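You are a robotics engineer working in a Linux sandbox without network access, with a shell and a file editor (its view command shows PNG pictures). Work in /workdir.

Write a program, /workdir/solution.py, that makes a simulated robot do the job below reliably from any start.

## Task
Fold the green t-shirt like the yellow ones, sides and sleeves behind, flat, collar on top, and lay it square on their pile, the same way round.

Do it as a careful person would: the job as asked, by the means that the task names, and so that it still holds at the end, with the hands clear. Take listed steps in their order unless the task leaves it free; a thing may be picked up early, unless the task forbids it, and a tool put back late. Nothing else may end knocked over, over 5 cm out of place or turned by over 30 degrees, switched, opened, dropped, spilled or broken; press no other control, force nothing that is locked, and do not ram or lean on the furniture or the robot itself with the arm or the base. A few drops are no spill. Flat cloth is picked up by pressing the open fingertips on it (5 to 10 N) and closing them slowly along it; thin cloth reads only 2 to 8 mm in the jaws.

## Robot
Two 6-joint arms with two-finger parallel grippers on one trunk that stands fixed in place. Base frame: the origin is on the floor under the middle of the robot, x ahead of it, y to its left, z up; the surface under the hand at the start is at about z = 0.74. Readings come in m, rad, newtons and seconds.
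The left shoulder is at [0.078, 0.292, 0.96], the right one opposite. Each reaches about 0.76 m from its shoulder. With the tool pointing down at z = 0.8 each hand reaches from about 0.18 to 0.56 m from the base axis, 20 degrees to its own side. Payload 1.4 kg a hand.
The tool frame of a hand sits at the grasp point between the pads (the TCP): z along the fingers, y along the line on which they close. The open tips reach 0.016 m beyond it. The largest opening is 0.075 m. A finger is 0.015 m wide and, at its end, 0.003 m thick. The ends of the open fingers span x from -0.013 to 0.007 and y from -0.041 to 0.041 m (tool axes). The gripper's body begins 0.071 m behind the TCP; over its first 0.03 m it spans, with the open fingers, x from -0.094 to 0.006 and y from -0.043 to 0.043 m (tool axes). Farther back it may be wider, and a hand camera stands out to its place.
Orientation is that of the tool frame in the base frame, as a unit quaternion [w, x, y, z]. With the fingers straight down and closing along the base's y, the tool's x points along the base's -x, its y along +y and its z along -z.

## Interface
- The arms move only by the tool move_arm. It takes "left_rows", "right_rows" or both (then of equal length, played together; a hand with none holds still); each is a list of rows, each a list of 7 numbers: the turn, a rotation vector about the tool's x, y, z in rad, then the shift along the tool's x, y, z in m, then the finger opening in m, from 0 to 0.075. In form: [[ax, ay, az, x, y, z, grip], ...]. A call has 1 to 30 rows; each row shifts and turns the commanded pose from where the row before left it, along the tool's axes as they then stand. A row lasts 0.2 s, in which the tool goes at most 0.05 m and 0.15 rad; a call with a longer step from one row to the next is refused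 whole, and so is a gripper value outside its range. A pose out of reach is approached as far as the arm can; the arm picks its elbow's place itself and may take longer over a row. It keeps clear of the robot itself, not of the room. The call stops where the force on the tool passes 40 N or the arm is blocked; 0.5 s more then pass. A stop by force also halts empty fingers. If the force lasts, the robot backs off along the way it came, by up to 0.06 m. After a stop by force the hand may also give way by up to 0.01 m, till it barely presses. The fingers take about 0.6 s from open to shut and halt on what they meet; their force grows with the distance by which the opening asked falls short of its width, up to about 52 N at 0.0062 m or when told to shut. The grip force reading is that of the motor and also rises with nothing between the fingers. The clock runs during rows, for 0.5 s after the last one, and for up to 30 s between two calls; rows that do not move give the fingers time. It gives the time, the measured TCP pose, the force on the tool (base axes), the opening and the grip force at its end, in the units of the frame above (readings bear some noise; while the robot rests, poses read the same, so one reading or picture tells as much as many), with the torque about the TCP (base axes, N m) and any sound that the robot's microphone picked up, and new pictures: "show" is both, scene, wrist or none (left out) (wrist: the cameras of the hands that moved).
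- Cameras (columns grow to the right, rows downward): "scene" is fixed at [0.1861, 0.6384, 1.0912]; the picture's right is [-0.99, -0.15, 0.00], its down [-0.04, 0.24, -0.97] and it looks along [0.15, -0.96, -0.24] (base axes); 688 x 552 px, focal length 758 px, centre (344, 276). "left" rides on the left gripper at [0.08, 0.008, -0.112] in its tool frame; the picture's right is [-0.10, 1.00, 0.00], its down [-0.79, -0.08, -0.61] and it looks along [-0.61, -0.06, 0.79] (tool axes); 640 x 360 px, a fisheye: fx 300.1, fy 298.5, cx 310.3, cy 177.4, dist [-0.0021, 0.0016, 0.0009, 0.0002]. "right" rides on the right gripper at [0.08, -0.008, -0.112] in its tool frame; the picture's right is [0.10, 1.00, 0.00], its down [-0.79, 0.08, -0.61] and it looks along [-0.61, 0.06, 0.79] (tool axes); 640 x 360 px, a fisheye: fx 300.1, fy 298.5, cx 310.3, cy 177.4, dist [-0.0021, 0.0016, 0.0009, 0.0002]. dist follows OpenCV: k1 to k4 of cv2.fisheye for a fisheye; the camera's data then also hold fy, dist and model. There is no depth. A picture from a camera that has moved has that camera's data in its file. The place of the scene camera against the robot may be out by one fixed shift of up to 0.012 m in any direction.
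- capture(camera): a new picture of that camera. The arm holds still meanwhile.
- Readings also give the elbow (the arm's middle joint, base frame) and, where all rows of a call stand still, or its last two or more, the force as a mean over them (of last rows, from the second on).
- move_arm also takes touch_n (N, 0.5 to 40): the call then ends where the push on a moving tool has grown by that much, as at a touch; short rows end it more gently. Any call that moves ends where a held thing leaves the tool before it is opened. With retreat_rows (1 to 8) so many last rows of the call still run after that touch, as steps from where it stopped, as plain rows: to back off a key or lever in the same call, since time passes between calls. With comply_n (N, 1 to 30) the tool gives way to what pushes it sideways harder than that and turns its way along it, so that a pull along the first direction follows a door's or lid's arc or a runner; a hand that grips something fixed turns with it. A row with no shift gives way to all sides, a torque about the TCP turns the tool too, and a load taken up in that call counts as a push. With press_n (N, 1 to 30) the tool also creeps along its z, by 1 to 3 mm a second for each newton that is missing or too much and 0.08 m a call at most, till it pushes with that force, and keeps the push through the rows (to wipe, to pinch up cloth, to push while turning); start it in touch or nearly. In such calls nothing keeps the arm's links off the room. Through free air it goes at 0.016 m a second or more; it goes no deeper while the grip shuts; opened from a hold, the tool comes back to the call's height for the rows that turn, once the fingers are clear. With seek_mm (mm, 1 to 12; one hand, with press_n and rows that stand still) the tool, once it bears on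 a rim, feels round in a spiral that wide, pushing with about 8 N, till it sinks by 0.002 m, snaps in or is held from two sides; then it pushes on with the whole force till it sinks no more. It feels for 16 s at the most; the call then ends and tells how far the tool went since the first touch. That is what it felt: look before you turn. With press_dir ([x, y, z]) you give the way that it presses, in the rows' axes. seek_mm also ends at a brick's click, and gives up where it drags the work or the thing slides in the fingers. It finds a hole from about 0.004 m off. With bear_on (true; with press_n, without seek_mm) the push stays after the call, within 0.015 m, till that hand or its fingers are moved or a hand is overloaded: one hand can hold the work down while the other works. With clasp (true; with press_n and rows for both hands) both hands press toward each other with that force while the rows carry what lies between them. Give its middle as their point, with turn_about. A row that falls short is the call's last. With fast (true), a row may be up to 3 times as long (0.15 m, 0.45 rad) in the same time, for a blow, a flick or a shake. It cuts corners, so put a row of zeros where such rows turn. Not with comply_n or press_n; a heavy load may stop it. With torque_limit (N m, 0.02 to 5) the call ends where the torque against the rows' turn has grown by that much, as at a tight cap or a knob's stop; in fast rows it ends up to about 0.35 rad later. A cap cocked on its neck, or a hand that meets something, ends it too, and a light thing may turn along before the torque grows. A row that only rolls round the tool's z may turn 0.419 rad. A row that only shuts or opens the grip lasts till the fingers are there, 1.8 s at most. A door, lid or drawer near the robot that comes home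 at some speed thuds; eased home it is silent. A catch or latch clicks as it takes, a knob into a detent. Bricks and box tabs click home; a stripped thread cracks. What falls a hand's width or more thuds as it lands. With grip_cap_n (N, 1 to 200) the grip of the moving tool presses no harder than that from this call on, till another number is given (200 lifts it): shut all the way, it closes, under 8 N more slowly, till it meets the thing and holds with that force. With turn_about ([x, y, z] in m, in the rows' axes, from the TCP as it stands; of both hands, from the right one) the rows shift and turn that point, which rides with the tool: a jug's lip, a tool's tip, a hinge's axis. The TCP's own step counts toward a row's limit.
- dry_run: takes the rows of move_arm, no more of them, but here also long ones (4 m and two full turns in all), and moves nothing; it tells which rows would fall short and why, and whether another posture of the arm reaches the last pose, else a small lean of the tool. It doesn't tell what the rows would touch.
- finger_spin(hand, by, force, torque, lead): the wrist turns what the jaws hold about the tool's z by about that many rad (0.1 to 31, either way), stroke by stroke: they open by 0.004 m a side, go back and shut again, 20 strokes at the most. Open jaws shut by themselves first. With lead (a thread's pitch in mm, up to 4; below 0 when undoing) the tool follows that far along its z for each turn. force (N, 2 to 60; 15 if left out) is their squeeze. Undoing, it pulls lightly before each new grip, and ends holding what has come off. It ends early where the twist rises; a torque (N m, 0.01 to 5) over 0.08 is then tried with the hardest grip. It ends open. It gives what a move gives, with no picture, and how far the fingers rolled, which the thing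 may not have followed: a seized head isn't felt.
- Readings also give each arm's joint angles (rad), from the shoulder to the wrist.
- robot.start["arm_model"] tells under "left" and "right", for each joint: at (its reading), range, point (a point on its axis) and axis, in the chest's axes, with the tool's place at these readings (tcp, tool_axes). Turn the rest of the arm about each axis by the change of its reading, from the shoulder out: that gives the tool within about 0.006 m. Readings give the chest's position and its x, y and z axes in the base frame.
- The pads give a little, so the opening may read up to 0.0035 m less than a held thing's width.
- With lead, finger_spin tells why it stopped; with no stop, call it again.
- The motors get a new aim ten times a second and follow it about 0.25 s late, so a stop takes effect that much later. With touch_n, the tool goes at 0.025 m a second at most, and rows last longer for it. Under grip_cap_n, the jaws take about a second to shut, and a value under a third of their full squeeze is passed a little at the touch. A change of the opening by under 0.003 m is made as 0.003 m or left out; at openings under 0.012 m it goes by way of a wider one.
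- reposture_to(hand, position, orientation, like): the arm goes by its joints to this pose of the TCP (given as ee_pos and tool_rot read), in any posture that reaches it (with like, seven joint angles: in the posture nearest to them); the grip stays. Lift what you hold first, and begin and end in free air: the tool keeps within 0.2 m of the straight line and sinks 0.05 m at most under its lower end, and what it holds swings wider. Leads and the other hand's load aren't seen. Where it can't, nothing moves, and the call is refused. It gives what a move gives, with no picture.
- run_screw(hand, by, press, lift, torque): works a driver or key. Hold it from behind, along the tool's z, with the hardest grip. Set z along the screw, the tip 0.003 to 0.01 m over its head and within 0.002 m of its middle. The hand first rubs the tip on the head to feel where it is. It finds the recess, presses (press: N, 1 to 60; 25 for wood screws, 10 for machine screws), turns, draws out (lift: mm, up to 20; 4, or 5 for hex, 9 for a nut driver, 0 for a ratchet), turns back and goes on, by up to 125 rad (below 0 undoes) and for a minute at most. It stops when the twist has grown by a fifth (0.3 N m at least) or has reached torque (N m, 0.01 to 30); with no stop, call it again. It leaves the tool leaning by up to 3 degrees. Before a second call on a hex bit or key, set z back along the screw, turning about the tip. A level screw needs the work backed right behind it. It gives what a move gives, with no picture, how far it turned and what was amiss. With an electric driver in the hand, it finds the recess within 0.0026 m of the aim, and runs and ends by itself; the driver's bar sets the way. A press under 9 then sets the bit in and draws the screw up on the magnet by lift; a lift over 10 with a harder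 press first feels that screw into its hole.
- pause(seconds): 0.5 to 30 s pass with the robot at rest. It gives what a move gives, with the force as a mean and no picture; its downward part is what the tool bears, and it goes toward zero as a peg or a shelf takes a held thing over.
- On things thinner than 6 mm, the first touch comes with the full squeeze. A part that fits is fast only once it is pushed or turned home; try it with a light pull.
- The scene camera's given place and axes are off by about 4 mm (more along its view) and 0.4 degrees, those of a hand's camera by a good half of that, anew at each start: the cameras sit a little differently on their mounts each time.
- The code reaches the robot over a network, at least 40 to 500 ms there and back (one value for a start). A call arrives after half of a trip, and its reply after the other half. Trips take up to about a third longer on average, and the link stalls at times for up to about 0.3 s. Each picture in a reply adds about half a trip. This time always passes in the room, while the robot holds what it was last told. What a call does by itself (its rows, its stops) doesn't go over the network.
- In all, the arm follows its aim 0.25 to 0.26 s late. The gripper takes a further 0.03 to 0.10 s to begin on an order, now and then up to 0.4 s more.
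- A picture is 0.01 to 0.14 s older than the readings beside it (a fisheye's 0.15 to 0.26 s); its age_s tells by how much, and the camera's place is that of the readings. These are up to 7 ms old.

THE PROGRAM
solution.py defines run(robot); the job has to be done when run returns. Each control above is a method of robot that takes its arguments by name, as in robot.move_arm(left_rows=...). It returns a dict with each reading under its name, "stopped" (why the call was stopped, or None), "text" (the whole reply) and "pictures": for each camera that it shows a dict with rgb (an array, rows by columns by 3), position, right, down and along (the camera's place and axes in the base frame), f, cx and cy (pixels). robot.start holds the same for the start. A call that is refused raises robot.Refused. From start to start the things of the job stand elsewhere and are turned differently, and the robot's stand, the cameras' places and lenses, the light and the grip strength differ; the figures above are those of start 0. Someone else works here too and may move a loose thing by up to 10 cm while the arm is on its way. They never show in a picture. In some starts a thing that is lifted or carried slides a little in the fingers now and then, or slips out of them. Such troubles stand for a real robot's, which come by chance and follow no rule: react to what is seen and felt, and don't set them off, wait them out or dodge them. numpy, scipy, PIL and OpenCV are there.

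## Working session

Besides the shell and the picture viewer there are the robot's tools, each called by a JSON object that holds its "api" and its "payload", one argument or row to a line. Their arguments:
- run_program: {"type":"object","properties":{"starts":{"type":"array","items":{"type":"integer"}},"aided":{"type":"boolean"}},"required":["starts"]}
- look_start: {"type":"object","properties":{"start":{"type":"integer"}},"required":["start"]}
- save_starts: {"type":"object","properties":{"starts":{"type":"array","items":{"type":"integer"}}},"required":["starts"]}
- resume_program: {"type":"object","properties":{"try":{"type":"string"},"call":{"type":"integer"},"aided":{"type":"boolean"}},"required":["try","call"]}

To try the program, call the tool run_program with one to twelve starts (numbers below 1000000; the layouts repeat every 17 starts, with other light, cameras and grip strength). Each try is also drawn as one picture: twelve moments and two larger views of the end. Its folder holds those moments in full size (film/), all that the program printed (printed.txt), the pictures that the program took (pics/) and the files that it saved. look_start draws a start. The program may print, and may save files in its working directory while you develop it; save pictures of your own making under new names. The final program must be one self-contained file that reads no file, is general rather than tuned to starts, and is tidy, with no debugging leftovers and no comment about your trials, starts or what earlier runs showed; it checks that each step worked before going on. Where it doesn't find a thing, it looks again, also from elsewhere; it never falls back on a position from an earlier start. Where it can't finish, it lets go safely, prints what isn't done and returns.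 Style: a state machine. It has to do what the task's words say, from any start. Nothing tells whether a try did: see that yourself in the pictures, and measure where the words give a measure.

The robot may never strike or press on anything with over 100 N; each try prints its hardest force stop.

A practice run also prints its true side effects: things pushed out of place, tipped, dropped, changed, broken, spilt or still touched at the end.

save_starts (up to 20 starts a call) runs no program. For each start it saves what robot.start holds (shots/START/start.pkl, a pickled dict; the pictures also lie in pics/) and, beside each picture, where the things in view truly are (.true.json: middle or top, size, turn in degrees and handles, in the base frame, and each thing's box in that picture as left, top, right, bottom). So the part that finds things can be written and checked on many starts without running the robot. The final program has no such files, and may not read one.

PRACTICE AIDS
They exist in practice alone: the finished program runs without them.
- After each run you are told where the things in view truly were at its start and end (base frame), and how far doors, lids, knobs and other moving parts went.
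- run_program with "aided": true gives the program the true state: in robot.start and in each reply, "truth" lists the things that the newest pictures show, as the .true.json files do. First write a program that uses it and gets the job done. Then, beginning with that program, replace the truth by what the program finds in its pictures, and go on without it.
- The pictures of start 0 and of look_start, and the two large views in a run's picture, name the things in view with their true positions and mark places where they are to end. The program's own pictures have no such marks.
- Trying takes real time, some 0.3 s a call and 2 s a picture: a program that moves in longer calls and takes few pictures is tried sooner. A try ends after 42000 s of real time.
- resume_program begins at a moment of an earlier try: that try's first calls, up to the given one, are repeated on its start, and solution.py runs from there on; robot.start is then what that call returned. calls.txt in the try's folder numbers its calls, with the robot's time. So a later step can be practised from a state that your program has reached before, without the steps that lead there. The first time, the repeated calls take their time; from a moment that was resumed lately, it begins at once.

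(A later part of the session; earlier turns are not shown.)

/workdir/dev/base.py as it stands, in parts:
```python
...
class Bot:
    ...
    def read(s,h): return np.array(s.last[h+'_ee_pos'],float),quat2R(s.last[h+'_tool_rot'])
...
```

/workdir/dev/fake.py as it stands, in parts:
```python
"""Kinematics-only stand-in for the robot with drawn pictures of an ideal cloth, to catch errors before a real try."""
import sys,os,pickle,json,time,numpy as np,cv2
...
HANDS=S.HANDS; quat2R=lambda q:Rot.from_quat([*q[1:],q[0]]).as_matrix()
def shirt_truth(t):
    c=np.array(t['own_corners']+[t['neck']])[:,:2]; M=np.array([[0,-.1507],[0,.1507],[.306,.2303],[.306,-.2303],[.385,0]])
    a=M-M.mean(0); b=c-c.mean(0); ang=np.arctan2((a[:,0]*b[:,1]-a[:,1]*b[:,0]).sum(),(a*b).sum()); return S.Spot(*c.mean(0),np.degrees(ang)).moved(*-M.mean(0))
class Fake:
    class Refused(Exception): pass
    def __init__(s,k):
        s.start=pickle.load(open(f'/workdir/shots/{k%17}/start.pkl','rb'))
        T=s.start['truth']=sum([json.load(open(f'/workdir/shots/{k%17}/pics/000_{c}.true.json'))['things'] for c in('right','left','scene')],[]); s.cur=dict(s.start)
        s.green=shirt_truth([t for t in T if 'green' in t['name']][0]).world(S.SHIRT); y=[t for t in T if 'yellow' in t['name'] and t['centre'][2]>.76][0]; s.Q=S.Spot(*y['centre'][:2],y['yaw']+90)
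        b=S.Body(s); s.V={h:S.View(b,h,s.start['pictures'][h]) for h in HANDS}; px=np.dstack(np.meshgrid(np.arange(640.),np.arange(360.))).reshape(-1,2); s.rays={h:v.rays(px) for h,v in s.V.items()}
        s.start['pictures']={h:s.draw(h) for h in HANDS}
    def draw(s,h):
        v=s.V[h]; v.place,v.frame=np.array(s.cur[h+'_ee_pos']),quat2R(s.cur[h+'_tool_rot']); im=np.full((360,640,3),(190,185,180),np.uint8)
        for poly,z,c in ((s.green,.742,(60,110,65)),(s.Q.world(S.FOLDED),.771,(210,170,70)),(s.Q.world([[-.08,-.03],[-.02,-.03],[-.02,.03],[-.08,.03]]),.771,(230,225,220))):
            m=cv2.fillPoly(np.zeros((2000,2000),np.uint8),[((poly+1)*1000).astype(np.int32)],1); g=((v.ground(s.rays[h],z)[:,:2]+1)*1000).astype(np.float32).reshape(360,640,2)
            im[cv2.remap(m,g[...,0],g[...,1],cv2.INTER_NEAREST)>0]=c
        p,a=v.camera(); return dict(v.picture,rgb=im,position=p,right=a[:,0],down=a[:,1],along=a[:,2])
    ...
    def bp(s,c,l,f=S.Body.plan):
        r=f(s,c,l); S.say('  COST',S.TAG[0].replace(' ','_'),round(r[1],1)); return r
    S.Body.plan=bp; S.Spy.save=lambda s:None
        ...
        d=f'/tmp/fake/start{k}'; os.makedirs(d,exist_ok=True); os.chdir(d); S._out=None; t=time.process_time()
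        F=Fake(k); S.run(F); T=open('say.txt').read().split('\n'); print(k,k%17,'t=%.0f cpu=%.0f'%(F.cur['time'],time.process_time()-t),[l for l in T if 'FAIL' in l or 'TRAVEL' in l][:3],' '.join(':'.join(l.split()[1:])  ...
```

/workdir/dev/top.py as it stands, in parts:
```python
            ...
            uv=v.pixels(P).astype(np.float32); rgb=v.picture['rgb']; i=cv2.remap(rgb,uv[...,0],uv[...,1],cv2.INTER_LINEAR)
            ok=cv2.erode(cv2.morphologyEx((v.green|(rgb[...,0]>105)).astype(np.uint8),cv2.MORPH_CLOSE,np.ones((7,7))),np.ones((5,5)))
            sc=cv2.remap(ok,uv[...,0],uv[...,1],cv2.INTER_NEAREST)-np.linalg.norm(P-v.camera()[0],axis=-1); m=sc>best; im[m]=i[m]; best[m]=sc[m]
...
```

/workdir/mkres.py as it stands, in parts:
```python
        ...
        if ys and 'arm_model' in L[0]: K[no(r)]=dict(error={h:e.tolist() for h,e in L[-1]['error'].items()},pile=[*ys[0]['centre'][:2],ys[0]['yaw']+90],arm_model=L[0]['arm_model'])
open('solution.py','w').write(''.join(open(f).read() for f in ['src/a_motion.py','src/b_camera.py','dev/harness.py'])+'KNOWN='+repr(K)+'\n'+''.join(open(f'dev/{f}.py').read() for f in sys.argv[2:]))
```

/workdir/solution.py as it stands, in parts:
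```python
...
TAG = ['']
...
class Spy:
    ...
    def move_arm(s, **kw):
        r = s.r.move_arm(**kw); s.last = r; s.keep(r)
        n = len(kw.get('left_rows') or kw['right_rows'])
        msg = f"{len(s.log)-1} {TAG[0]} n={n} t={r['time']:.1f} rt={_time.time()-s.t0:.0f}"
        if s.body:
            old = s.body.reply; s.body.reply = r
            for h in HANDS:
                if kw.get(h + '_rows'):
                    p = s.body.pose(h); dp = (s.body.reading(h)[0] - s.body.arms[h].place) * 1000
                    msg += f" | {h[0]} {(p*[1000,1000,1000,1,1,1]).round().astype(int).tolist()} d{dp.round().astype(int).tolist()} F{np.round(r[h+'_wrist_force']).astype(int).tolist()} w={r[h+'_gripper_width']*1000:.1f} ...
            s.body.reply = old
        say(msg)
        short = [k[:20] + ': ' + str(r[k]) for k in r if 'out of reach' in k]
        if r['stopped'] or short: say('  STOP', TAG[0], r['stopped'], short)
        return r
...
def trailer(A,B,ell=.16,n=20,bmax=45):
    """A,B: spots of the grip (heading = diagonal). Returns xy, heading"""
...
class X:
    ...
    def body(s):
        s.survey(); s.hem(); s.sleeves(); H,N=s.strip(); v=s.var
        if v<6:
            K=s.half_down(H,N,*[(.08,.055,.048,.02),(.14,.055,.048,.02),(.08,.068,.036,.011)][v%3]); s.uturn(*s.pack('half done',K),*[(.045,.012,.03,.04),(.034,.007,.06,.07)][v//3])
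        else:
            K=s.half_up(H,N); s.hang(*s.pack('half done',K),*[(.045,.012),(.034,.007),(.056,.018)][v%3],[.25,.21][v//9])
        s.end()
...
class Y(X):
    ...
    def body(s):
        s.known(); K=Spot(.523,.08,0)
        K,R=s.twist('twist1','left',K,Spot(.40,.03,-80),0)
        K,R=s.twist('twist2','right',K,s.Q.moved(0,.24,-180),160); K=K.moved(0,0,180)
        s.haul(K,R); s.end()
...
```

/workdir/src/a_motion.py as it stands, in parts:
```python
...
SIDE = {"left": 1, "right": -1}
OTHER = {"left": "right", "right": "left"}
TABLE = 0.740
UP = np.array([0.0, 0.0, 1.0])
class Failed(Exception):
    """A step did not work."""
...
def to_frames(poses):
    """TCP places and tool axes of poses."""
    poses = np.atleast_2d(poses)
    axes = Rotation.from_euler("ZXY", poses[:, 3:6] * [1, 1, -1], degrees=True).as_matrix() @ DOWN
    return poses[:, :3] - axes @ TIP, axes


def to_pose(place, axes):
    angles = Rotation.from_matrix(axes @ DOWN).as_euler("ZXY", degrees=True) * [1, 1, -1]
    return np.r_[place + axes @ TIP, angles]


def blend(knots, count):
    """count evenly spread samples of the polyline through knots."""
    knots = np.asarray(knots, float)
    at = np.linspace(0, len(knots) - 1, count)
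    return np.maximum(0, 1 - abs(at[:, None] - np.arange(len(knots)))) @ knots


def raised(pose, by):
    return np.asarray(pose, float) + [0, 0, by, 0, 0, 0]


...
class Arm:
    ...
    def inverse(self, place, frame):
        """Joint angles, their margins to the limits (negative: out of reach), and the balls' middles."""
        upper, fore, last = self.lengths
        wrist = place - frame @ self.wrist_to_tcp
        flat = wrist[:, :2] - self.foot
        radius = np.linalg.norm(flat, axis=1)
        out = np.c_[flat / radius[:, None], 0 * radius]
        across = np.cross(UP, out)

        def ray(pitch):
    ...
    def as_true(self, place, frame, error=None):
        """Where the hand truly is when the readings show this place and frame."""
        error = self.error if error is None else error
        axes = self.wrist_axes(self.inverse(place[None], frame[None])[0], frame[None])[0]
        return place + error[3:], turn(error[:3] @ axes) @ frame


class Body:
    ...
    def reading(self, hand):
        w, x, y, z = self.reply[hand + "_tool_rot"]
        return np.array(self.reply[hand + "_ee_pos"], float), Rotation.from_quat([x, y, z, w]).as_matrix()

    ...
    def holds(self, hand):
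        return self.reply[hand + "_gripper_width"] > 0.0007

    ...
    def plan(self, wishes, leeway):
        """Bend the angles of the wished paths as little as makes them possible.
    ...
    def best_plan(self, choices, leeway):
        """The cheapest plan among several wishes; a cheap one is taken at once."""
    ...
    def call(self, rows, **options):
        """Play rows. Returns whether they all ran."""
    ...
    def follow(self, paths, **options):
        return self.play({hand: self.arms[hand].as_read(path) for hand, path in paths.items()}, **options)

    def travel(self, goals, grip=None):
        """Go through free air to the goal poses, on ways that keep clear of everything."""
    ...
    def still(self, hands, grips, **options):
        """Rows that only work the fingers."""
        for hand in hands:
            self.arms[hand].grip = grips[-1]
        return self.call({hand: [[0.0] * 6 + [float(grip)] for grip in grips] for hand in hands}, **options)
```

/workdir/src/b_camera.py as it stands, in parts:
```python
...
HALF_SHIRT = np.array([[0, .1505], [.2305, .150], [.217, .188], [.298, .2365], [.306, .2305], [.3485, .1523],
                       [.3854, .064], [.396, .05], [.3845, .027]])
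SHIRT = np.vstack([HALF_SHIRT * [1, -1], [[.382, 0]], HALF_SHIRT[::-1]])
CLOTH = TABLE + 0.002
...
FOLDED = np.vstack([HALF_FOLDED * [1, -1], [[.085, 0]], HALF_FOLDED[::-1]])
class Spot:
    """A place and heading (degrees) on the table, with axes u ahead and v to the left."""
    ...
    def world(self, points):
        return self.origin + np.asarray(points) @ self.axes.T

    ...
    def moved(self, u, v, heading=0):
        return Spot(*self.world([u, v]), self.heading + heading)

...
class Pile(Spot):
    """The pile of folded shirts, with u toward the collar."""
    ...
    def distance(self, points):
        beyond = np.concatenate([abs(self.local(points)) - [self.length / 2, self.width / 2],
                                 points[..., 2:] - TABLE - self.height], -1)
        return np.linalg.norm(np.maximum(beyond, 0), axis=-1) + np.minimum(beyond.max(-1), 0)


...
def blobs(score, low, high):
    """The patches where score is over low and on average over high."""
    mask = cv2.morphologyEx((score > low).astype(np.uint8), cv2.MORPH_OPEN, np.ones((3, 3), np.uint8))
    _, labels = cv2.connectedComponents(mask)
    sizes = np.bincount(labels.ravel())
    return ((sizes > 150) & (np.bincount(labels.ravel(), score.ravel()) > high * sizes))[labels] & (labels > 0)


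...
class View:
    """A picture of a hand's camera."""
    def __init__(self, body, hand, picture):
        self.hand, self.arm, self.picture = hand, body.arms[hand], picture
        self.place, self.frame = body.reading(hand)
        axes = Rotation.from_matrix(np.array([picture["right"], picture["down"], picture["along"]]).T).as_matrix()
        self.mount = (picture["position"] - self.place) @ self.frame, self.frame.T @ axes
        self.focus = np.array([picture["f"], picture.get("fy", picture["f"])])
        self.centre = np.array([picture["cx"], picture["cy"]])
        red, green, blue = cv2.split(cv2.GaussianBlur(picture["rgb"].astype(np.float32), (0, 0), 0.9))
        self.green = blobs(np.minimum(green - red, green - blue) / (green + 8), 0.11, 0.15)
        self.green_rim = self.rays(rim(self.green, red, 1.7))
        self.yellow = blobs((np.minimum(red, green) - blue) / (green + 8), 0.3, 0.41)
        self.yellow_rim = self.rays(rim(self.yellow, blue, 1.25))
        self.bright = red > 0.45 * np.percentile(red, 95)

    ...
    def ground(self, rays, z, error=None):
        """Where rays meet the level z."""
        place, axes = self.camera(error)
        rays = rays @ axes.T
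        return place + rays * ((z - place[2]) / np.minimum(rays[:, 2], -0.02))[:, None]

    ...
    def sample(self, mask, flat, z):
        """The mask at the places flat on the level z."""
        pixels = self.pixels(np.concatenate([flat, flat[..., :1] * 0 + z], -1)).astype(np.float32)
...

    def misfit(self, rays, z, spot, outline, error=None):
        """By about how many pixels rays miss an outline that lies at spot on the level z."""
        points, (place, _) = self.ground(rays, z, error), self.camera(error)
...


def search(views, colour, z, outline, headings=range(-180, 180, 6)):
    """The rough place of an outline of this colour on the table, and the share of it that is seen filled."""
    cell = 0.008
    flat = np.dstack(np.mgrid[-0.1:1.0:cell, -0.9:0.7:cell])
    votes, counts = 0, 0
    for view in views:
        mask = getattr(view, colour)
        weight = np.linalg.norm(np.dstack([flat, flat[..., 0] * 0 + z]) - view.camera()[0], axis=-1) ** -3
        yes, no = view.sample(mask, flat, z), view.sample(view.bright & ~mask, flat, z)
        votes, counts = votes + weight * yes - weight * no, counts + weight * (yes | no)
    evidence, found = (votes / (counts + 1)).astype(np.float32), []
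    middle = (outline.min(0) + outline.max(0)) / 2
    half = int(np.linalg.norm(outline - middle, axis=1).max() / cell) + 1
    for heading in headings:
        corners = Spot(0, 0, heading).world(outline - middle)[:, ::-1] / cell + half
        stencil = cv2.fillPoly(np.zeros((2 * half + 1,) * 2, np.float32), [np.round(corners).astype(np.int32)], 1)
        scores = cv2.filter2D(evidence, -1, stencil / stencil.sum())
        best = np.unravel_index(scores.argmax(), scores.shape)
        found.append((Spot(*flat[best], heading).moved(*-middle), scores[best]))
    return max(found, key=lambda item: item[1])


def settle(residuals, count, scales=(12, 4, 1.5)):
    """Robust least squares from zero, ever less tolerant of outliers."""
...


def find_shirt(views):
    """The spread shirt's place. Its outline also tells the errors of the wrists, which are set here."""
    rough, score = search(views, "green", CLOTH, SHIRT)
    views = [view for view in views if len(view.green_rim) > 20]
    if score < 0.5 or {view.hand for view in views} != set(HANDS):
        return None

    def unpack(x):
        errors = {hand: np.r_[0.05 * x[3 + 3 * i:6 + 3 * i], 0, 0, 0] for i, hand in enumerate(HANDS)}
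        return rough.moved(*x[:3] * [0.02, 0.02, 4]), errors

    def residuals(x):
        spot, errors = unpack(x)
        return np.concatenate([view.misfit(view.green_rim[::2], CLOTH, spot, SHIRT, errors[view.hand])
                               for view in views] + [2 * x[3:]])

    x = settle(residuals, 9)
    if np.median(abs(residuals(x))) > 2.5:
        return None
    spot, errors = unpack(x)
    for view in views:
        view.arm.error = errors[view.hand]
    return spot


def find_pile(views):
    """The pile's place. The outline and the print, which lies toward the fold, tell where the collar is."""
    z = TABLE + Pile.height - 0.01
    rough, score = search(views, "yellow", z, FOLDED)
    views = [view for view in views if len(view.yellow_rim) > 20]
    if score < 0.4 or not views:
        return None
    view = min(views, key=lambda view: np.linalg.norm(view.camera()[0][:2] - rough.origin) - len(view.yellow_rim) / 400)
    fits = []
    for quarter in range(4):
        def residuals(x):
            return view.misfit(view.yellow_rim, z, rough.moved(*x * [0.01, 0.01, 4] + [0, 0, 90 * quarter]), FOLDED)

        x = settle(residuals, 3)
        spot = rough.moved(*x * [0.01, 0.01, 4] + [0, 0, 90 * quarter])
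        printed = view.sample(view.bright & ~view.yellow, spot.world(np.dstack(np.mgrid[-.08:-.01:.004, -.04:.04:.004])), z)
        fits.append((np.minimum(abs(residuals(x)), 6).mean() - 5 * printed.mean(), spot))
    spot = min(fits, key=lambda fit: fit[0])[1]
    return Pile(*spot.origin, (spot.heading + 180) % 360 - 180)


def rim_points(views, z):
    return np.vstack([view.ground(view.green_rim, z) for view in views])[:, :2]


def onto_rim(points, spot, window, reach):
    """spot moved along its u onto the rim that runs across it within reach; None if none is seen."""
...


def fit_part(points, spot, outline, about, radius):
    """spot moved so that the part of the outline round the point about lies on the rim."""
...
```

```bash
cd /workdir; python - <<'E'
s=open('src/b_camera.py').read()
a=s.index('def find_pile'); b=s.index('def rim_points')
s=s[:a]+'''def find_folded(views, colour, z):
    """The place of a folded shirt. Its outline and its print, which lies toward the fold, tell where the collar is."""
    rough, score = search(views, colour, z, FOLDED)
    rims = [(view, view.rims[colour][::2]) for view in views if len(view.rims[colour]) > 20]
    if score < 0.4 or not rims:
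        return None
    fits = []
    for quarter in range(4):
        def place(x):
            return rough.moved(*x[:3] * [0.01, 0.01, 4] + [0, 0, 90 * quarter])

        def residuals(x):
            return np.concatenate([view.misfit(rays, z, place(x), FOLDED * (1 + 0.03 * x[3:]))
                                   for view, rays in rims] + [x[3:]])

        x = settle(residuals, 5, (12, 4))
        patch = place(x).world(np.dstack(np.mgrid[-.085:-.02:.004, -.035:.035:.004]))
        printed = np.mean([view.sample(view.bright & ~view.masks[colour], patch, z + 0.01) for view, _ in rims])
        fits.append((np.minimum(abs(residuals(x)), 6).mean() - 10 * printed, place(x)))
    spot = min(fits, key=lambda fit: fit[0])[1]
    return Spot(*spot.origin, wrapped(spot.heading))


def extents(views, colour, z, spot):
    """The lowest and the highest (u, v) that the cloth of this colour covers round spot."""
    lows, highs = [], []
    for view in views:
        local = spot.local(view.ground(view.rims[colour], z))
        local = local[np.linalg.norm(local, axis=1) < 0.3]
        if len(local) < 20:
            return None
        lows.append(np.percentile(local, 1, axis=0))
        highs.append(np.percentile(local, 99, axis=0))
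    return np.max(lows, axis=0), np.min(highs, axis=0)


'''+s[b:]
s=s.replace('''        self.green = blobs(np.minimum(green - red, green - blue) / (green + 8), 0.11, 0.15)
        self.green_rim = self.rays(rim(self.green, red, 1.7))
        self.yellow = blobs((np.minimum(red, green) - blue) / (green + 8), 0.3, 0.41)
        self.yellow_rim = self.rays(rim(self.yellow, blue, 1.25))
''','''        self.masks = {"green": blobs(np.minimum(green - red, green - blue) / (green + 8), 0.11, 0.15),
                      "yellow": blobs((np.minimum(red, green) - blue) / (green + 8), 0.3, 0.41)}
        self.rims = {"green": self.rays(rim(self.masks["green"], red, 1.7)),
                     "yellow": self.rays(rim(self.masks["yellow"], blue, 1.25))}
''').replace('getattr(view, colour)','view.masks[colour]').replace('view.green_rim','view.rims["green"]')
open('src/b_camera.py','w').write(s)
s=open('src/a_motion.py').read()
s=s.replace('''def raised(pose, by):''','''def wrapped(degrees):
    return (degrees + 180) % 360 - 180


def bearing(vector):
    return np.degrees(np.arctan2(vector[1], vector[0]))


def raised(pose, by):''')
open('src/a_motion.py','w').write(s)
s=open('dev/top.py').read().replace('v.green|','v.masks["green"]|'); open('dev/top.py','w').write(s)
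E
cat > src/c_hands.py <<'E'


# ------------------------------------------------------------------ handling cloth

OPEN = 0.075
# Degrees of heading, tilt and lean that are cheap to give: none, with both fingertips on the table, in the air.
FIXED, LEVEL, LOOSE = [0.1, 0.1, 0.1], [12, 1.2, 15], [22, 17, 25]


def mirrored(pose, hand):
    """A pose given for the left hand, for either hand."""
    return np.array(pose, float) * [1, SIDE[hand], 1, SIDE[hand], SIDE[hand], 1]


PARKED = {hand: mirrored([0.36, 0.33, 0.93, 0, 0, 0], hand) for hand in HANDS}


def arc(first, last, height, count=11):
    """A path that rises steeply from one pose and sinks steeply to another."""
    time = np.linspace(0, 1, count)
    share = 0.5 * time + 0.25 * (1 - np.cos(np.pi * time))
    path = first + np.outer(share, last - first)
    path[:, 2] += height * (1 - abs(2 * share - 1) ** 1.4) ** (1 / 1.4)
    return path


def tow_path(first, last, foot, count=24):
    """Places and headings that take a towed corner from one spot to another; the cloth follows like a trailer."""
    drawbar, reach, sharpest = 0.16, 0.61, 50

    def drive(x):
        steering, step = np.radians(blend(x[1:, None], count)[:, 0]), x[0] / count
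        headings = np.radians(first.heading) + np.r_[0, np.cumsum(np.sin(steering) * step / drawbar)]
        courses = (headings[1:] + headings[:-1]) / 2 + steering
        steps = step * np.c_[np.cos(courses), np.sin(courses)]
        return first.origin + np.vstack([[0, 0], np.cumsum(steps, 0)]), np.degrees(headings)

    def residuals(x):
        places, headings = drive(x)
        too_far = np.maximum(np.linalg.norm(places - foot, axis=1) - reach, 0)
        return np.r_[(places[-1] - last.origin) / 0.0005, headings[-1] - last.heading, too_far / 0.01, x[0] / 0.2,
                     x[1:] / 40, np.maximum(abs(x[1:]) - sharpest, 0) / 5, np.diff(x[1:]) / 25]

    steering = np.clip((last.heading - first.heading) / 4, -45, 45)
    guess = np.r_[np.linalg.norm(last.origin - first.origin) * (1 + abs(steering) / 120), [steering] * 5]
    return drive(least_squares(residuals, guess, x_scale=[0.1] + [20] * 5).x)


class Hands(Body):
    """Looks, presses, pinches, carries and lets go."""

    def go(self, goals, grip=None):
        for _ in range(2):
            if self.travel(goals, grip):
                return
        idle = {hand: PARKED[hand] for hand in HANDS}
        if not (self.travel(idle, grip) and self.travel(goals, grip)):
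            raise Failed("an arm found no free way")

    def views(self, hands):
        self.call({hand: [[0.0] * 6 + [self.arms[hand].grip]] for hand in hands}, show="wrist")
        return [View(self, hand, self.reply["pictures"][hand]) for hand in hands]

    def look(self, poses):
        paths, _ = self.plan({hand: np.array([pose], float) for hand, pose in poses.items()}, [[15, 10, 8]])
        self.go({hand: path[0] for hand, path in paths.items()}, OPEN)
        return self.views(poses)

    def here(self, hand, heading=0):
        """The hand's place as measured and its angles as told, with the heading nearest to the given one."""
        arm = self.arms[hand]
        pose = np.r_[self.pose(hand)[:3], to_pose(*arm.as_true(arm.place, arm.frame))[3:]]
        pose[3] = heading + wrapped(pose[3] - heading)
        return pose

    def rise(self, hands, by=0.04):
        self.follow({hand: raised(self.here(hand), by) for hand in hands})

    def press(self, poses, level, force):
        """Set the open fingertips down on cloth that is expected at this level."""
        paths = {}
        for hand, pose in poses.items():
            fingers = to_frames(pose)[1][0, :, 2]
            tips = np.r_[pose[:2], level + 0.01 * abs(np.sin(np.radians(pose[5])))] - 0.004 * fingers
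            paths[hand] = np.array([np.r_[tips + 0.015 * UP, pose[3:]], np.r_[tips, pose[3:]]])
        if not self.follow(paths, step=0.014):
            self.rise(poses)
            raise Failed("a hand did not get down to the cloth")
        for rows in (5, 3, 3):
            self.call({hand: [[0.0] * 6 + [self.arms[hand].grip]] * rows for hand in paths}, press_n=force)
            paths = [hand for hand in paths if self.reply[hand + "_wrist_force"][2] < 0.4 * force]
            if not paths:
                break

    def slide(self, paths, level, force, opening):
        """Press on the cloth and push it along the paths."""
        self.go({hand: np.r_[path[0, :2], level + 0.045, path[0, 3:]] for hand, path in paths.items()}, opening)
        self.press({hand: path[0] for hand, path in paths.items()}, level, force)
        for hand, path in paths.items():
            path[:, 2] = self.pose(hand)[2] - 0.003
        self.follow({hand: path[1:] for hand, path in paths.items()}, step=0.014, press_n=force)
        self.rise(paths)

    def pinch(self, paths, edges, opening, level=CLOTH):
        """Pinch the cloth's rim where the paths begin, and return the paths from where it is held.

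        edges are the spots on the rim there, with u outward. A hand that misses takes a deeper bite."""
        paths = {hand: path.copy() for hand, path in paths.items()}
        edges, empty = dict(edges), list(paths)
        self.go({hand: np.r_[path[0, :2], level + 0.04, path[0, 3:]] for hand, path in paths.items()}, opening)
        for deeper in (0, 0.004, 0.009):
            for view in self.views(empty):
                hand = view.hand
                seen = onto_rim(rim_points([view], level), edges[hand], 0.012, 0.03)
                if seen is None:
                    raise Failed("the cloth's edge is not where it was")
                paths[hand][:, :2] += seen.origin - edges[hand].origin
                edges[hand] = seen
            outward = {hand: np.r_[edges[hand].axes[:, 0], 0, 0, 0, 0] for hand in empty}
            self.press({hand: paths[hand][0] - deeper * outward[hand] for hand in empty}, level, 7)
            self.still(empty, [0.0])
            for hand in filter(self.holds, empty):
                paths[hand] += np.outer(np.linspace(-deeper, 2.5 * deeper, len(paths[hand])), outward[hand])
            empty = [hand for hand in empty if not self.holds(hand)]
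            if not empty:
                return paths
            opening = min(opening + 0.008, OPEN)
            self.rise(empty)
            self.still(empty, [opening])
        raise Failed("the fingers got no hold of the cloth")

    def carry(self, paths, step=0.025):
        """Follow the paths with cloth in the hands. Returns whether it arrived in all of them."""
        return self.follow({hand: path[1:] for hand, path in paths.items()}, step=step) and all(map(self.holds, paths))

    def release(self, wipes, opening=0.02):
        """Open the fingers a little and draw them off by the wipes, which lays the pinched rim down flat."""
        self.still(wipes, [opening])
        wishes = {}
        for hand, wipe in wipes.items():
            clear = self.here(hand) + np.r_[wipe, 0, 0, 0]
            wishes[hand] = np.array([self.here(hand), clear, raised(clear, 0.03)])
        paths, _ = self.plan(wishes, [FIXED, [15, 15, 15], LOOSE])
        if not self.follow({hand: path[1:] for hand, path in paths.items()}, step=0.025):
            for hand in wipes:
                self.rise([hand])

    def let_go(self):
        """Open both hands gently and lift those that are down at the cloth."""
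        for hand in HANDS:
            if self.arms[hand].grip < 0.02:
                self.still([hand], [0.025])
            if self.pose(hand)[2] < TABLE + 0.08:
                self.rise([hand], 0.06)
E
cat > src/d_job.py <<'E'


# ------------------------------------------------------------------ the job

HALF_WIDTH = 0.087      # of the shirt with its sides folded in
LENGTH = 0.396          # from the hem to the collar's tips
ROLL = TABLE + 0.008    # level of the rim where the cloth is folded
PILE_TOP = TABLE + Pile.height


class Job:
    """The state machine. Each state does one step, checks it, and returns the next state."""

    apex, hold_v, bite, bite_opening = 0.125, 0.066, 0.011, 0.034
    tow_inside, tow_opening, tow_height = 0.016, 0.052, 0.028

    def __init__(self, robot):
        self.hands = Hands(robot)
        self.seen = [View(self.hands, hand, robot.start["pictures"][hand]) for hand in HANDS]
        self.shirt = self.neck = self.pack = self.pile = None
        self.spread = ["right", "left"]     # the sides that are not folded in yet
        self.visits = {}

    def run(self):
        # For each state: how often it may be entered, and where to go on when it fails.
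        rules = {self.survey: (3, self.survey),
                 self.check_shirt: (12, self.check_shirt),
                 self.centre: (3, self.check_shirt),
                 self.fold_side: (5, self.check_shirt),
                 self.check_strip: (10, self.check_strip),
                 self.tuck: (4, self.check_strip),
                 self.fold_half: (4, self.check_strip),
                 self.check_pack: (10, self.check_pack),
                 self.tow: (4, self.check_pack),
                 self.check_pile: (10, self.check_pack),
                 self.nudge: (4, self.check_pile)}
        state, trouble = self.survey, None
        while state is not None:
            most, fallback = rules[state]
            self.visits[state] = self.visits.get(state, 0) + 1
            if self.visits[state] > most:
                print(f"Not done: gave up at the step '{state.__name__}' ({trouble or 'its result was not right'}).")
                break
            try:
                state = state()
            except Failed as error:
                print(f"{state.__name__}: {error}")
                state, trouble = fallback, error
                self.hands.let_go()
        self.hands.travel(PARKED, OPEN)

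    def tried(self, state):
        return self.visits.get(state, 0)

    # Looking

    def look_over(self, place):
        """Both hands look down on the table round this place."""
        shift = np.r_[np.clip(place - np.array([0.43, 0]), [-0.08, -0.05], [0.04, 0.05]), 0, 0, 0, 0]
        self.seen = self.hands.look({hand: mirrored([0.43, 0.15, 0.97, -78, 10, 0], hand) + shift for hand in HANDS})
        return self.seen

    def look_round(self, place):
        """The right hand looks down on this place from two opposite sides."""
        out = Spot(*place, bearing(place - self.hands.arms["right"].foot))
        return [self.hands.look({"right": out.pose(-0.05, -side * 0.03, 0.28, 85 * side, -12 * side, -10)})[0]
                for side in (1, -1)]

    def set_pile(self, views):
        spot = find_folded(views, "yellow", PILE_TOP - 0.01)
        if spot is None:
            raise Failed("the pile is not in sight")
        self.pile = self.hands.pile = Pile(*spot.origin, spot.heading)

    # States

    def survey(self):
        """Find the shirt and the pile; each new try looks from elsewhere."""
        aside = [(0, 0), (0.07, 0.08), (-0.04, -0.08)][self.tried(self.survey) - 1]
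        views = self.seen + self.hands.look({"left": [0.37 + aside[0], 0.06 + aside[1], 0.96, -10, 0, 0],
                                             "right": [0.33 + aside[0], -0.40 + aside[1], 1.0, -5, 0, 0]})
        self.set_pile(views[-1:])
        self.shirt = find_shirt(views + self.look_over(np.add([0.43, 0], aside)))
        if self.shirt is None:
            raise Failed("the green shirt is not in sight")
        self.set_pile(views[-1:])
        return self.next_for_shirt()

    def outline(self):
        """The shirt's outline with the sides folded so far."""
        low, high = (SIDE[side] * (1 if side in self.spread else HALF_WIDTH) for side in ("right", "left"))
        return np.clip(SHIRT, [-1, low], [1, high])

    def work_spot(self):
        """Where both hands reach all of the shirt and it is clear of the pile."""
        spots = [Spot(0.248, y, 0) for y in np.arange(0, 0.09, 0.01)]
        rim = blend(SHIRT, 60)
        return next((spot for spot in spots if self.pile.distance(np.c_[spot.world(rim), [TABLE] * 60]).min() > 0.022), spots[-1])

    def next_for_shirt(self):
        if len(self.spread) == 2 and self.tried(self.centre) < 3:
            hem, collar = self.work_spot().local(self.shirt.world([[0, 0], [LENGTH, 0]]))
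            slack = 1 + 0.3 * self.tried(self.centre)
            if max(abs(hem[0]) / 0.02, abs(hem[1]) / 0.03, abs(collar[1]) / 0.04) > slack:
                return self.centre
        return self.fold_side

    def locate(self):
        """Look again where the shirt lies."""
        views, outline = self.look_over(self.shirt.world([0.2, 0])), self.outline()
        rough, score = search(views, "green", CLOTH, outline, self.shirt.heading + np.arange(-30, 31, 3))
        spot = fit_part(rim_points(views, CLOTH), rough, outline, [0.2, 0], 0.3) if score > 0.4 else None
        if spot is None:
            raise Failed("the green shirt is not in sight")
        self.shirt = spot

    def check_shirt(self):
        self.locate()
        return self.next_for_shirt()

    def centre(self):
        """Slide the spread shirt to the work spot, pressing where it is drawn rather than pushed."""
        shirt, goal = self.shirt, self.work_spot()
        cloth = np.mgrid[0.02:0.38:0.04, -0.14:0.15:0.04].reshape(2, -1).T
        moves = shirt.local(goal.world(cloth)) - cloth
        moves /= np.linalg.norm(moves, axis=1, keepdims=True) + 0.01

        def pushing(u):
            offsets = cloth - np.c_[0 * cloth[:, 0] + u, 0.115 * np.sign(cloth[:, 1])]
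            return (np.linalg.norm(offsets, axis=1) + (offsets * moves).sum(1)).sum()

        choices = [{hand: blend([spot.pose(u, 0.115 * SIDE[hand], 0, -45 * SIDE[hand]) for spot in (shirt, goal)], 7)
                    for hand in HANDS} for u in sorted((0.05, 0.13, 0.22, 0.3), key=pushing)]
        self.hands.slide(self.hands.best_plan(choices, [[25, 1, 20]] * 2), CLOTH, 6, 0.045)
        self.shirt = goal
        return self.check_shirt

    def fold_side(self):
        """Fold one side onto the back: its own hand takes the cuff, the other one the hem's corner."""
        side = self.spread[0]
        k, other, points = SIDE[side], OTHER[side], rim_points(self.seen, CLOTH)
        sleeve = fit_part(points, self.shirt, SHIRT, [0.285, k * 0.21], 0.07) or self.shirt
        hem = fit_part(points, self.shirt, SHIRT, [0.02, k * 0.14], 0.07) or self.shirt
        edges = {side: sleeve.moved(0.283, k * 0.2275, k * 121), other: hem.moved(0.024, k * 0.1505, k * 90)}
        cuff = arc(edges[side].pose(-0.007, 0, 0, -90 * k, 0, 5), self.shirt.pose(0.29, -k * 0.012, 0.02, -20 * k, 0, 10), 0.1)
        choices = [{side: cuff, other: arc(edges[other].pose(-0.007, 0, 0, (about - 90) * k),
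                                           hem.pose(0.024, k * 0.056, 0.016, about * k, tilt * k), 0.035)}
                   for about, tilt in ((0, 15), (165, -15))]
        paths = self.hands.pinch(self.hands.best_plan(choices, [LEVEL, LOOSE, LOOSE]), edges, 0.028)
        self.spread.pop(0)
        self.lay_over({hand: paths[hand] for hand in (other, side)}, self.shirt.axes @ [0, -k])
        return self.check_shirt if self.spread else self.check_strip

    def lay_over(self, paths, onward):
        """Carry a flap over and let it go. If that is cut short, the hands that still hold finish one by one."""
        hands, wipe = self.hands, np.r_[0.03 * onward, 0.016]
        if hands.carry(paths):
            hands.release({hand: wipe for hand in paths})
            return
        for hand, path in sorted(paths.items(), key=lambda item: hands.holds(item[0])):
            if hands.holds(hand):
                done = np.linalg.norm(path[:-1, :3] - hands.pose(hand)[:3], axis=1).argmin()
                rest = blend(np.vstack([hands.here(hand, path[done, 3]), path[done + 1:]]), len(path))
                hands.carry(hands.plan({hand: rest}, [FIXED, LOOSE, LOOSE])[0])
            hands.release({hand: wipe})
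            hands.travel({hand: PARKED[hand]})

    def check_strip(self):
        """With both sides folded in, nothing may stand out sideways."""
        self.locate()
        self.neck = fit_part(rim_points(self.seen, CLOTH), self.shirt, SHIRT, [0.39, 0], 0.065) or self.shirt
        local = np.vstack([points[SIDE[view.hand] * points[:, 1] > 0] for view in self.seen
                           for points in [self.shirt.local(rim_points([view], ROLL))]])
        local = local[(abs(local - [0.2, 0]) < [0.24, 0.27]).all(1)]
        self.bulge = local[np.argsort(abs(local[:, 1]))[-3]]
        if abs(self.bulge[1]) > HALF_WIDTH + 0.028 and self.tried(self.tuck) < 4:
            return self.tuck
        return self.fold_half

    def tuck(self):
        """Fold in what still stands out."""
        u, v = self.bulge
        hand = "left" if v > 0 else "right"
        k, u = SIDE[hand], max(u, 0.028) if u < 0.2 else u - 0.012
        edge = self.shirt.moved(u, v, 90 * k)
        edge = onto_rim(rim_points(self.seen, CLOTH), edge, 0.01, 0.04) or edge
        beyond = abs(self.shirt.local(edge.origin)[1]) - HALF_WIDTH
        path = arc(edge.pose(-0.007, 0, 0, -90 * k),
                   self.shirt.pose(u, k * min(HALF_WIDTH + 0.034 - beyond, 0.058), 0.018, 0, 15 * k), 0.65 * beyond)
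        paths = self.hands.best_plan([{hand: path, OTHER[hand]: np.tile(PARKED[OTHER[hand]], (len(path), 1))}],
                                     [LEVEL, LOOSE, LOOSE])
        self.hands.go({OTHER[hand]: PARKED[OTHER[hand]]})
        self.lay_over(self.hands.pinch({hand: paths[hand]}, {hand: edge}, 0.028), -edge.axes[:, 0])
        return self.check_strip

    def fold_half(self):
        """Take the shoulders and lay them on the hem, which brings the front and the collar to the top."""
        hands = self.hands
        hem = onto_rim(rim_points(self.seen, CLOTH), self.shirt, 0.05, 0.04) or self.shirt
        rim = np.interp(self.hold_v, *HALF_SHIRT[7:4:-1].T[::-1])
        first = rim - self.bite
        last = LENGTH - (first - self.bite_opening / 2) - 0.008
        way = [(first, 0, 0), (first - 0.025, 0.4 * self.apex, 5), (first - 0.09, 0.8 * self.apex, 10), (0.2, self.apex, 15),
               (0.115, 0.55 * self.apex + 0.02, 20), (last, 0.03, 20)]
        wishes = {hand: blend([blend([spot.pose(u, k * self.hold_v, z, -85 * k, tilt * k, 27) for spot in (hem, self.neck)], 101)
                               [round(100 * (u - last) / (first - last))] for u, z, tilt in way], 16)
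                  for hand, k in SIDE.items()}
        edges = {hand: self.neck.moved(rim, k * self.hold_v) for hand, k in SIDE.items()}
        paths = hands.pinch(hands.best_plan([wishes], [LEVEL, LOOSE, LOOSE]), edges, self.bite_opening, CLOTH + 0.001)
        if not hands.carry(paths, 0.028):
            done = np.linalg.norm(paths["right"][:, :3] - hands.pose("right")[:3], axis=1).argmin()
            if done < 12:
                hands.follow({hand: raised(path[done::-1], 0.008) for hand, path in paths.items()})
                hands.release({hand: np.r_[self.neck.axes @ [0.02, 0], 0.016] for hand in HANDS})
                raise Failed("the shoulders did not get over, and were laid back")
            hands.follow({hand: path[done:] for hand, path in paths.items()})
        hands.release({hand: np.r_[hem.axes @ [-0.032, 0.01 * k], 0.016] for hand, k in SIDE.items()}, 0.024)
        self.pack = hem.moved(0.09, 0, 180)
        return self.check_pack

    def check_pack(self):
        """Look where the folded shirt and the pile are now."""
        self.hands.go({"left": PARKED["left"]})
        views = self.look_round(self.pile.origin)
        if not self.tried(self.tow):
            self.set_pile(views)
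        self.seen = self.look_round(self.pack.origin)
        pack = find_folded(self.seen, "green", ROLL)
        if pack is None:
            raise Failed("the folded shirt is not in sight")
        self.pack = pack
        return self.check_pile if np.linalg.norm(self.pile.local(pack.origin)) < 0.07 else self.tow

    def tow(self):
        """Draw the folded shirt by a corner of its fold round in a curve and up onto the pile."""
        hands, pack, pile = self.hands, self.pack, self.pile
        diagonal = pack.moved(0, 0, -137)
        local = diagonal.local(rim_points(self.seen, ROLL))
        local = local[(abs(local) < [0.18, 0.04]).all(1)]
        corner = diagonal.moved(*np.median(local[local[:, 0] > np.percentile(local[:, 0], 97) - 0.008], axis=0))
        wish = corner.pose(-self.tow_inside, 0, 0, 75, 0, 8)
        hands.pinch(hands.best_plan([{"right": wish[None]}], [LEVEL]), {"right": corner}, self.tow_opening, ROLL)
        start = hands.here("right")
        held = pack.local(start[:2])
        turning = wrapped(pile.heading - pack.heading + 90) - 90
        first = Spot(*start[:2], pack.heading + bearing(held))
        last = Spot(*pile.world(held), first.heading + turning).moved(0.008, 0)
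        places, headings = tow_path(first, last, hands.arms["right"].foot)
        gone = np.r_[0, np.cumsum(np.linalg.norm(np.diff(places, axis=0), axis=1))]
        heights = np.interp(pile.distance(np.c_[places, 0 * gone + TABLE]), [0.03, 0.13], [pile.height + self.tow_height, 0.025])
        heights = np.minimum(heights, pile.height + 0.016 + 0.4 * (gone[-1] - gone))
        share = np.minimum(gone / 0.15, 1)
        wish = np.c_[places, TABLE + heights, start[3] + headings - headings[0] + 12 * share, 15 * share, 0 * gone + 8]
        wish[0] = start
        arrived = hands.carry(hands.plan({"right": wish}, [FIXED] + [[10, 20, 20]] * 4)[0], 0.022)
        done = np.linalg.norm(places - hands.pose("right")[:2], axis=1).argmin()
        towed = Spot(*places[done], headings[done])
        self.pack = towed.moved(-np.linalg.norm(held), 0, -bearing(held))
        hands.release({"right": np.r_[towed.axes @ [0.04, 0], 0.012]}, 0.035)
        return self.check_pile if arrived else self.check_pack

    def check_pile(self):
        """The shirt has to lie square on the pile, the same way round."""
        self.seen = self.look_round(self.pile.origin)
        pack = find_folded(self.seen, "green", PILE_TOP + 0.005)
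        if pack is None:
            raise Failed("the folded shirt is not on the pile")
        low, high = extents(self.seen, "green", PILE_TOP + 0.005, pack)
        self.pack = pack.moved(*(low + high) / 2)
        offset, askew = self.pile.local(self.pack.origin), wrapped(pack.heading - self.pile.heading)
        if abs(offset).max() > 0.008 or abs(askew) > 5:
            return self.nudge
        print(f"Done: the shirt lies on the pile, folded to {100 * (high - low)[1]:.0f} by {100 * (high - low)[0]:.0f} cm.")
        return None

    def nudge(self):
        """Press lightly on the shirt's middle and slide it square."""
        heading = wrapped(bearing(self.pile.origin - self.hands.arms["right"].foot) - self.pile.heading)
        heading = 90 * np.round(heading / 90)
        pack = Spot(*self.pack.origin, self.pile.heading + wrapped(self.pack.heading - self.pile.heading))
        path = blend([spot.pose(0, 0, self.pile.height, heading) for spot in (pack, self.pile)], 5)
        self.hands.slide(self.hands.best_plan([{"right": path}], [[25, 0.5, 20]]), PILE_TOP + 0.006, 4, OPEN)
        return self.check_pile


def run(robot):
    Job(robot).run()
E
cat > dev/harness.py <<'E'

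# ---------------------------------------------------------------- development harness
import os as _os, pickle as _pickle, time as _time, sys as _sys
np.set_printoptions(precision=3, suppress=True, linewidth=200)
_out = None
def say(*a):
    global _out
    if _out is None: _out = open('say.txt', 'w')
    _print(*a, file=_out, flush=True)
_print = print
def print(*a): _print(*a); say('PRINT', *a)
def start_no(): return int(_os.getcwd().split('start')[-1].split('_')[0])
def run_no(): return int(_os.getcwd().split('/')[-1].split('_')[0])
def truth(r, name):
    t = r.get('truth')
    if isinstance(t, dict): t = t.get('things')
    return [x for x in (t or []) if name in x['name']]
def mm(a): return str((np.asarray(a) * 1000).round().astype(int).tolist()).replace(' ', '')
Spot.__repr__ = lambda s: f'<{s.origin[0]:.3f},{s.origin[1]:.3f},{s.heading:.1f}>'
JOB = [None]
def tag():
    f, names = _sys._getframe(1), []
    while f: names.append(f.f_code.co_name); f = f.f_back
    names = [n for n in names[::-1] if hasattr(Job, n) or hasattr(Hands, n)]
    names = [n for n in names if n not in ('run', 'call', 'play', 'follow', 'travel', 'look', 'locate', 'look_over', 'look_round', 'lay_over', '__init__')]
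    names = [n for i, n in enumerate(names) if i == 0 or n != names[i - 1]]
    if names and JOB[0] and hasattr(JOB[0], names[0]): names[0] += str(JOB[0].tried(getattr(JOB[0], names[0])))
    return '.'.join(names)
class Spy:
    def __init__(s, robot):
        s.r = robot; s.start = robot.start; s.Refused = robot.Refused; s.log = []; s.t0 = _time.time(); s.body = None; s.last = robot.start; s.told = ''
        s.keep(robot.start, 'start')
    def keep(s, r, t=None):
        d = {k: v for k, v in r.items() if k != 'text'}; d['tag'] = t or tag(); d.setdefault('pictures', None)
        if s.body:
            d['error'] = {h: a.error.copy() for h, a in s.body.arms.items()}
            d['job'] = {k: [*v.origin.tolist(), v.heading] for k, v in vars(JOB[0]).items() if isinstance(v, Spot)}
        s.log.append(d)
    def move_arm(s, **kw):
        t = tag(); j = JOB[0]
        told = f'  KNOW shirt {j.shirt} neck {j.neck} pack {j.pack} pile {j.pile} bulge {getattr(j,"bulge",None)}'
        if told != s.told: say(told); s.told = told
        if any(t.endswith(e) for e in PICTURES): kw.setdefault('show', 'both' if t.endswith('carry') else 'wrist')
        r = s.r.move_arm(**kw); s.last = r; s.keep(r, t)
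        n = len(kw.get('left_rows') or kw['right_rows'])
        msg = f"{len(s.log)-1} {t} n={n} t={r['time']:.1f} rt={_time.time()-s.t0:.0f}"
        old = s.body.reply; s.body.reply = r
        for h in HANDS:
            if kw.get(h + '_rows'):
                p = s.body.pose(h); dp = s.body.reading(h)[0] - s.body.arms[h].place
                msg += f" | {h[0]} {mm(p*[1,1,1,.001,.001,.001])} d{mm(dp)} F{mm(np.array(r[h+'_wrist_force'])/1000)} w={r[h+'_gripper_width']*1000:.1f}/{r[h+'_grasp_force']:.0f}"
        s.body.reply = old
        say(msg)
        short = [k[:20] + ': ' + str(r[k]) for k in r if 'out of reach' in k]
        if r['stopped'] or short: say('  STOP', t, r['stopped'], short)
        g = truth(r, 'green')
        if g and r.get('pictures') and t.startswith('check'):
            y = [y for y in truth(r, 'yellow') if y['centre'][2] > .76]; g = g[0]
            S = Spot(*y[0]['centre'][:2], y[0]['yaw'] + 90) if 'pile' in t and y else j.pack or j.shirt
            for key in ('own_corners', 'corners'):
                P = np.array(g[key] + [g['neck']]); say('  RES', t, S, g['top_z'], key[:3], mm(np.c_[S.local(P), P[:, 2] - TABLE]))
        if t.endswith('views') and t.startswith('check'): s.save()
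        return r
    def capture(s, camera):
        r = s.r.capture(camera=camera); d = dict(s.last); d.update(r); s.keep(d); return r
    def __getattr__(s, k): return getattr(s.r, k)
    def save(s): _pickle.dump(s.log, open('log.pkl', 'wb'))
PICTURES = ['pinch.press', 'pinch.still', 'carry']
def run(robot):
    spy = Spy(robot); job = JOB[0] = Trial(spy); spy.body = job.hands
    try: job.run()
    finally: spy.save()
E
cat > dev/e9.py <<'E'
class Trial(Job):
    def __init__(s,robot):
        super().__init__(robot); v=start_no()//17%12
        s.apex=[.09,.125,.16][v%3]
        s.hold_v,s.bite,s.bite_opening=[(.066,.011,.034),(.058,.02,.048)][v//3%2]
        s.tow_inside,s.tow_opening=[(.016,.052),(.012,.042)][v//6]
        h=s.hands; f=h.carry
        def carry(paths,step=.025):
            n=len(next(iter(paths.values())))
            cuts={16:[0,6,10,15],25:[0,9,17,24]}.get(n,[0,n-1])
            return all(f({k:p[a:c+1] for k,p in paths.items()},step) for a,c in zip(cuts,cuts[1:]))
        h.carry=carry
E
cat > build.sh <<'E'
#!/bin/bash
cd /workdir; if [ -z "$1" ]; then cat src/[a-d]_*.py > solution.py; else cat src/[a-d]_*.py dev/harness.py dev/$1.py > solution.py; fi
E
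cat > dev/fake_hooks.py <<'E'
def locate(s,f=S.Job.locate):
    F.green=s.shirt.world(s.outline()); F.print=None
    if not s.spread and not s.tried(s.tuck): F.green=s.shirt.world(np.clip(S.SHIRT,[-1,-.087],[1,.087])+np.outer(np.arange(19)==18,[0,.06]))
    return f(s)
def check_pack(s,f=S.Job.check_pack):
    F.green=s.pack.world(S.FOLDED); F.print=s.pack; F.z=.748; return f(s)
def check_pile(s,f=S.Job.check_pile):
    K=s.pile.moved(.012*(not s.tried(s.nudge)),0); F.green=K.world(S.FOLDED); F.print=K; F.z=.786; return f(s)
S.Job.locate=locate; S.Job.check_pack=check_pack; S.Job.check_pile=check_pile; S.PICTURES.clear()
E
python - <<'E'
s=open('dev/fake.py').read()
s=s.replace("        for poly,z,c in ((s.green,.742,(60,110,65)),(s.Q.world(S.FOLDED),.771,(210,170,70)),(s.Q.world([[-.08,-.03],[-.02,-.03],[-.02,.03],[-.08,.03]]),.771,(230,225,220))):",
"        pr=[[-.08,-.03],[-.02,-.03],[-.02,.03],[-.08,.03]]\n        for poly,z,c in sorted([(s.green,s.z,(60,110,65)),(s.Q.world(S.FOLDED),.771,(210,170,70)),(s.Q.world(pr),.772,(230,225,220))]+([(s.print.world(pr),s.z+.001,(230,225,220))] if s.print else []),key=lambda a:a[1]):")
s=s.replace("    class Refused(Exception): pass\n","    class Refused(Exception): pass\n    z=.742; print=None\n").replace("S.TAG[0].replace(' ','_')","S.tag()").replace("'FAIL' in l or 'TRAVEL' in l","'PRINT' in l")
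open('dev/fake.py','w').write(s)
E
./build.sh e9; export OMP_NUM_THREADS=1; time python dev/fake.py 1; cut -c1-170 /tmp/fake/start1/say.txt | grep -v RES
```

```text
Done: the shirt lies on the pile, folded to 17 by 19 cm.
1 1 t=146 cpu=10 ['PRINT Done: the shirt lies on the pile, folded to 17 by 19 cm.'] 
  COST survey1 0.5
  KNOW shirt None neck None pack None pile None bulge None
1 survey1.go n=4 t=1.6 rt=0 | l [370,60,960,-9,-2,3] d[0,0,0] F[0,1,0] w=75.0/0 | r [330,-400,1000,-5,-2,4] d[0,0,0] F[0,-1,0] w=75.0/0
2 survey1.views n=1 t=2.6 rt=0 | l [370,60,960,-9,-2,3] d[0,0,0] F[0,1,0] w=75.0/0 | r [330,-400,1000,-5,-2,4] d[0,0,0] F[0,-1,0] w=75.0/0
  COST survey1 0.0
  KNOW shirt None neck None pack None pile <0.352,-0.472,-174.4> bulge None
3 survey1.go n=6 t=4.6 rt=1 | l [430,150,970,-78,10,0] d[0,0,0] F[0,1,0] w=75.0/0 | r [430,-150,970,78,-10,0] d[0,0,0] F[0,-1,0] w=75.0/0
4 survey1.views n=1 t=5.6 rt=1 | l [430,150,970,-78,10,0] d[0,0,0] F[0,1,0] w=75.0/0 | r [430,-150,970,78,-10,0] d[0,0,0] F[0,-1,0] w=75.0/0
  COST centre1.best_plan 1.1
  KNOW shirt <0.229,-0.044,13.3> neck None pack None pile <0.351,-0.472,-174.3> bulge None
5 centre1.slide.go n=5 t=7.4 rt=2 | l [495,137,787,-32,0,5] d[0,0,0] F[0,1,0] w=45.0/0 | r [548,-87,787,58,0,13] d[0,0,0] F[0,-1,0] w=45.0/0
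6 centre1.slide.press n=3 t=8.8 rt=2 | l [495,137,747,-32,0,5] d[0,0,0] F[0,1,0] w=45.0/0 | r [547,-88,748,58,0,13] d[0,0,0] F[0,-1,0] w=45.0/0
7 centre1.slide.press n=5 t=10.6 rt=2 | l [495,137,743,-32,0,5] d[0,0,-4] F[0,1,0] w=45.0/0 | r [548,-87,744,58,0,13] d[0,1,-4] F[0,-1,0] w=45.0/0
8 centre1.slide.press n=3 t=12.0 rt=2 | l [495,137,739,-32,0,5] d[0,0,0] F[0,1,0] w=45.0/0 | r [548,-86,740,58,0,13] d[0,0,0] F[0,-1,0] w=45.0/0
9 centre1.slide.press n=3 t=13.4 rt=2 | l [495,137,735,-32,0,5] d[0,0,0] F[0,1,0] w=45.0/0 | r [549,-85,736,58,0,13] d[0,0,0] F[0,-1,0] w=45.0/0
10 centre1.slide n=4 t=15.0 rt=2 | l [548,115,732,-45,0,10] d[0,0,0] F[0,1,0] w=45.0/0 | r [548,-115,733,45,0,10] d[0,0,0] F[0,-1,0] w=45.0/0
11 centre1.slide.rise n=2 t=16.2 rt=2 | l [548,115,776,-45,0,10] d[0,0,4] F[0,1,0] w=45.0/0 | r [548,-116,777,45,0,10] d[0,-1,4] F[0,-1,0] w=45.0/0
  COST check_shirt1 0.0
  KNOW shirt <0.248,0.000,0.0> neck None pack None pile <0.351,-0.472,-174.3> bulge None
12 check_shirt1.go n=5 t=18.0 rt=2 | l [448,150,974,-78,10,0] d[0,0,4] F[0,1,0] w=75.0/0 | r [447,-151,974,78,-10,0] d[0,-1,4] F[0,-1,0] w=75.0/0
13 check_shirt1.views n=1 t=19.0 rt=2 | l [448,150,974,-78,10,0] d[0,0,2] F[0,1,0] w=75.0/0 | r [447,-151,974,78,-10,0] d[0,0,2] F[0,-1,0] w=75.0/0
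  COST fold_side1.best_plan 1.2
  KNOW shirt <0.247,-0.001,0.1> neck None pack None pile <0.351,-0.472,-174.3> bulge None
14 fold_side1.pinch.go n=7 t=21.2 rt=4 | l [271,-145,784,4,0,-6] d[0,0,2] F[0,1,0] w=28.0/0 | r [534,-223,784,-29,0,6] d[0,0,2] F[0,-1,0] w=28.0/0
15 fold_side1.pinch.views n=1 t=22.2 rt=4 | l [271,-145,784,4,0,-6] d[0,0,1] F[0,1,0] w=28.0/0 | r [534,-223,784,-29,0,6] d[0,0,1] F[0,-1,0] w=28.0/0
16 fold_side1.pinch.press n=3 t=23.6 rt=4 | l [271,-144,748,4,0,-6] d[0,0,1] F[0,1,0] w=28.0/0 | r [534,-222,748,-29,0,6] d[0,0,1] F[0,-1,0] w=28.0/0
17 fold_side1.pinch.press n=5 t=25.4 rt=4 | l [271,-144,744,4,0,-6] d[0,0,-3] F[0,1,0] w=28.0/0 | r [534,-223,744,-29,0,6] d[0,0,-3] F[0,-1,0] w=28.0/0
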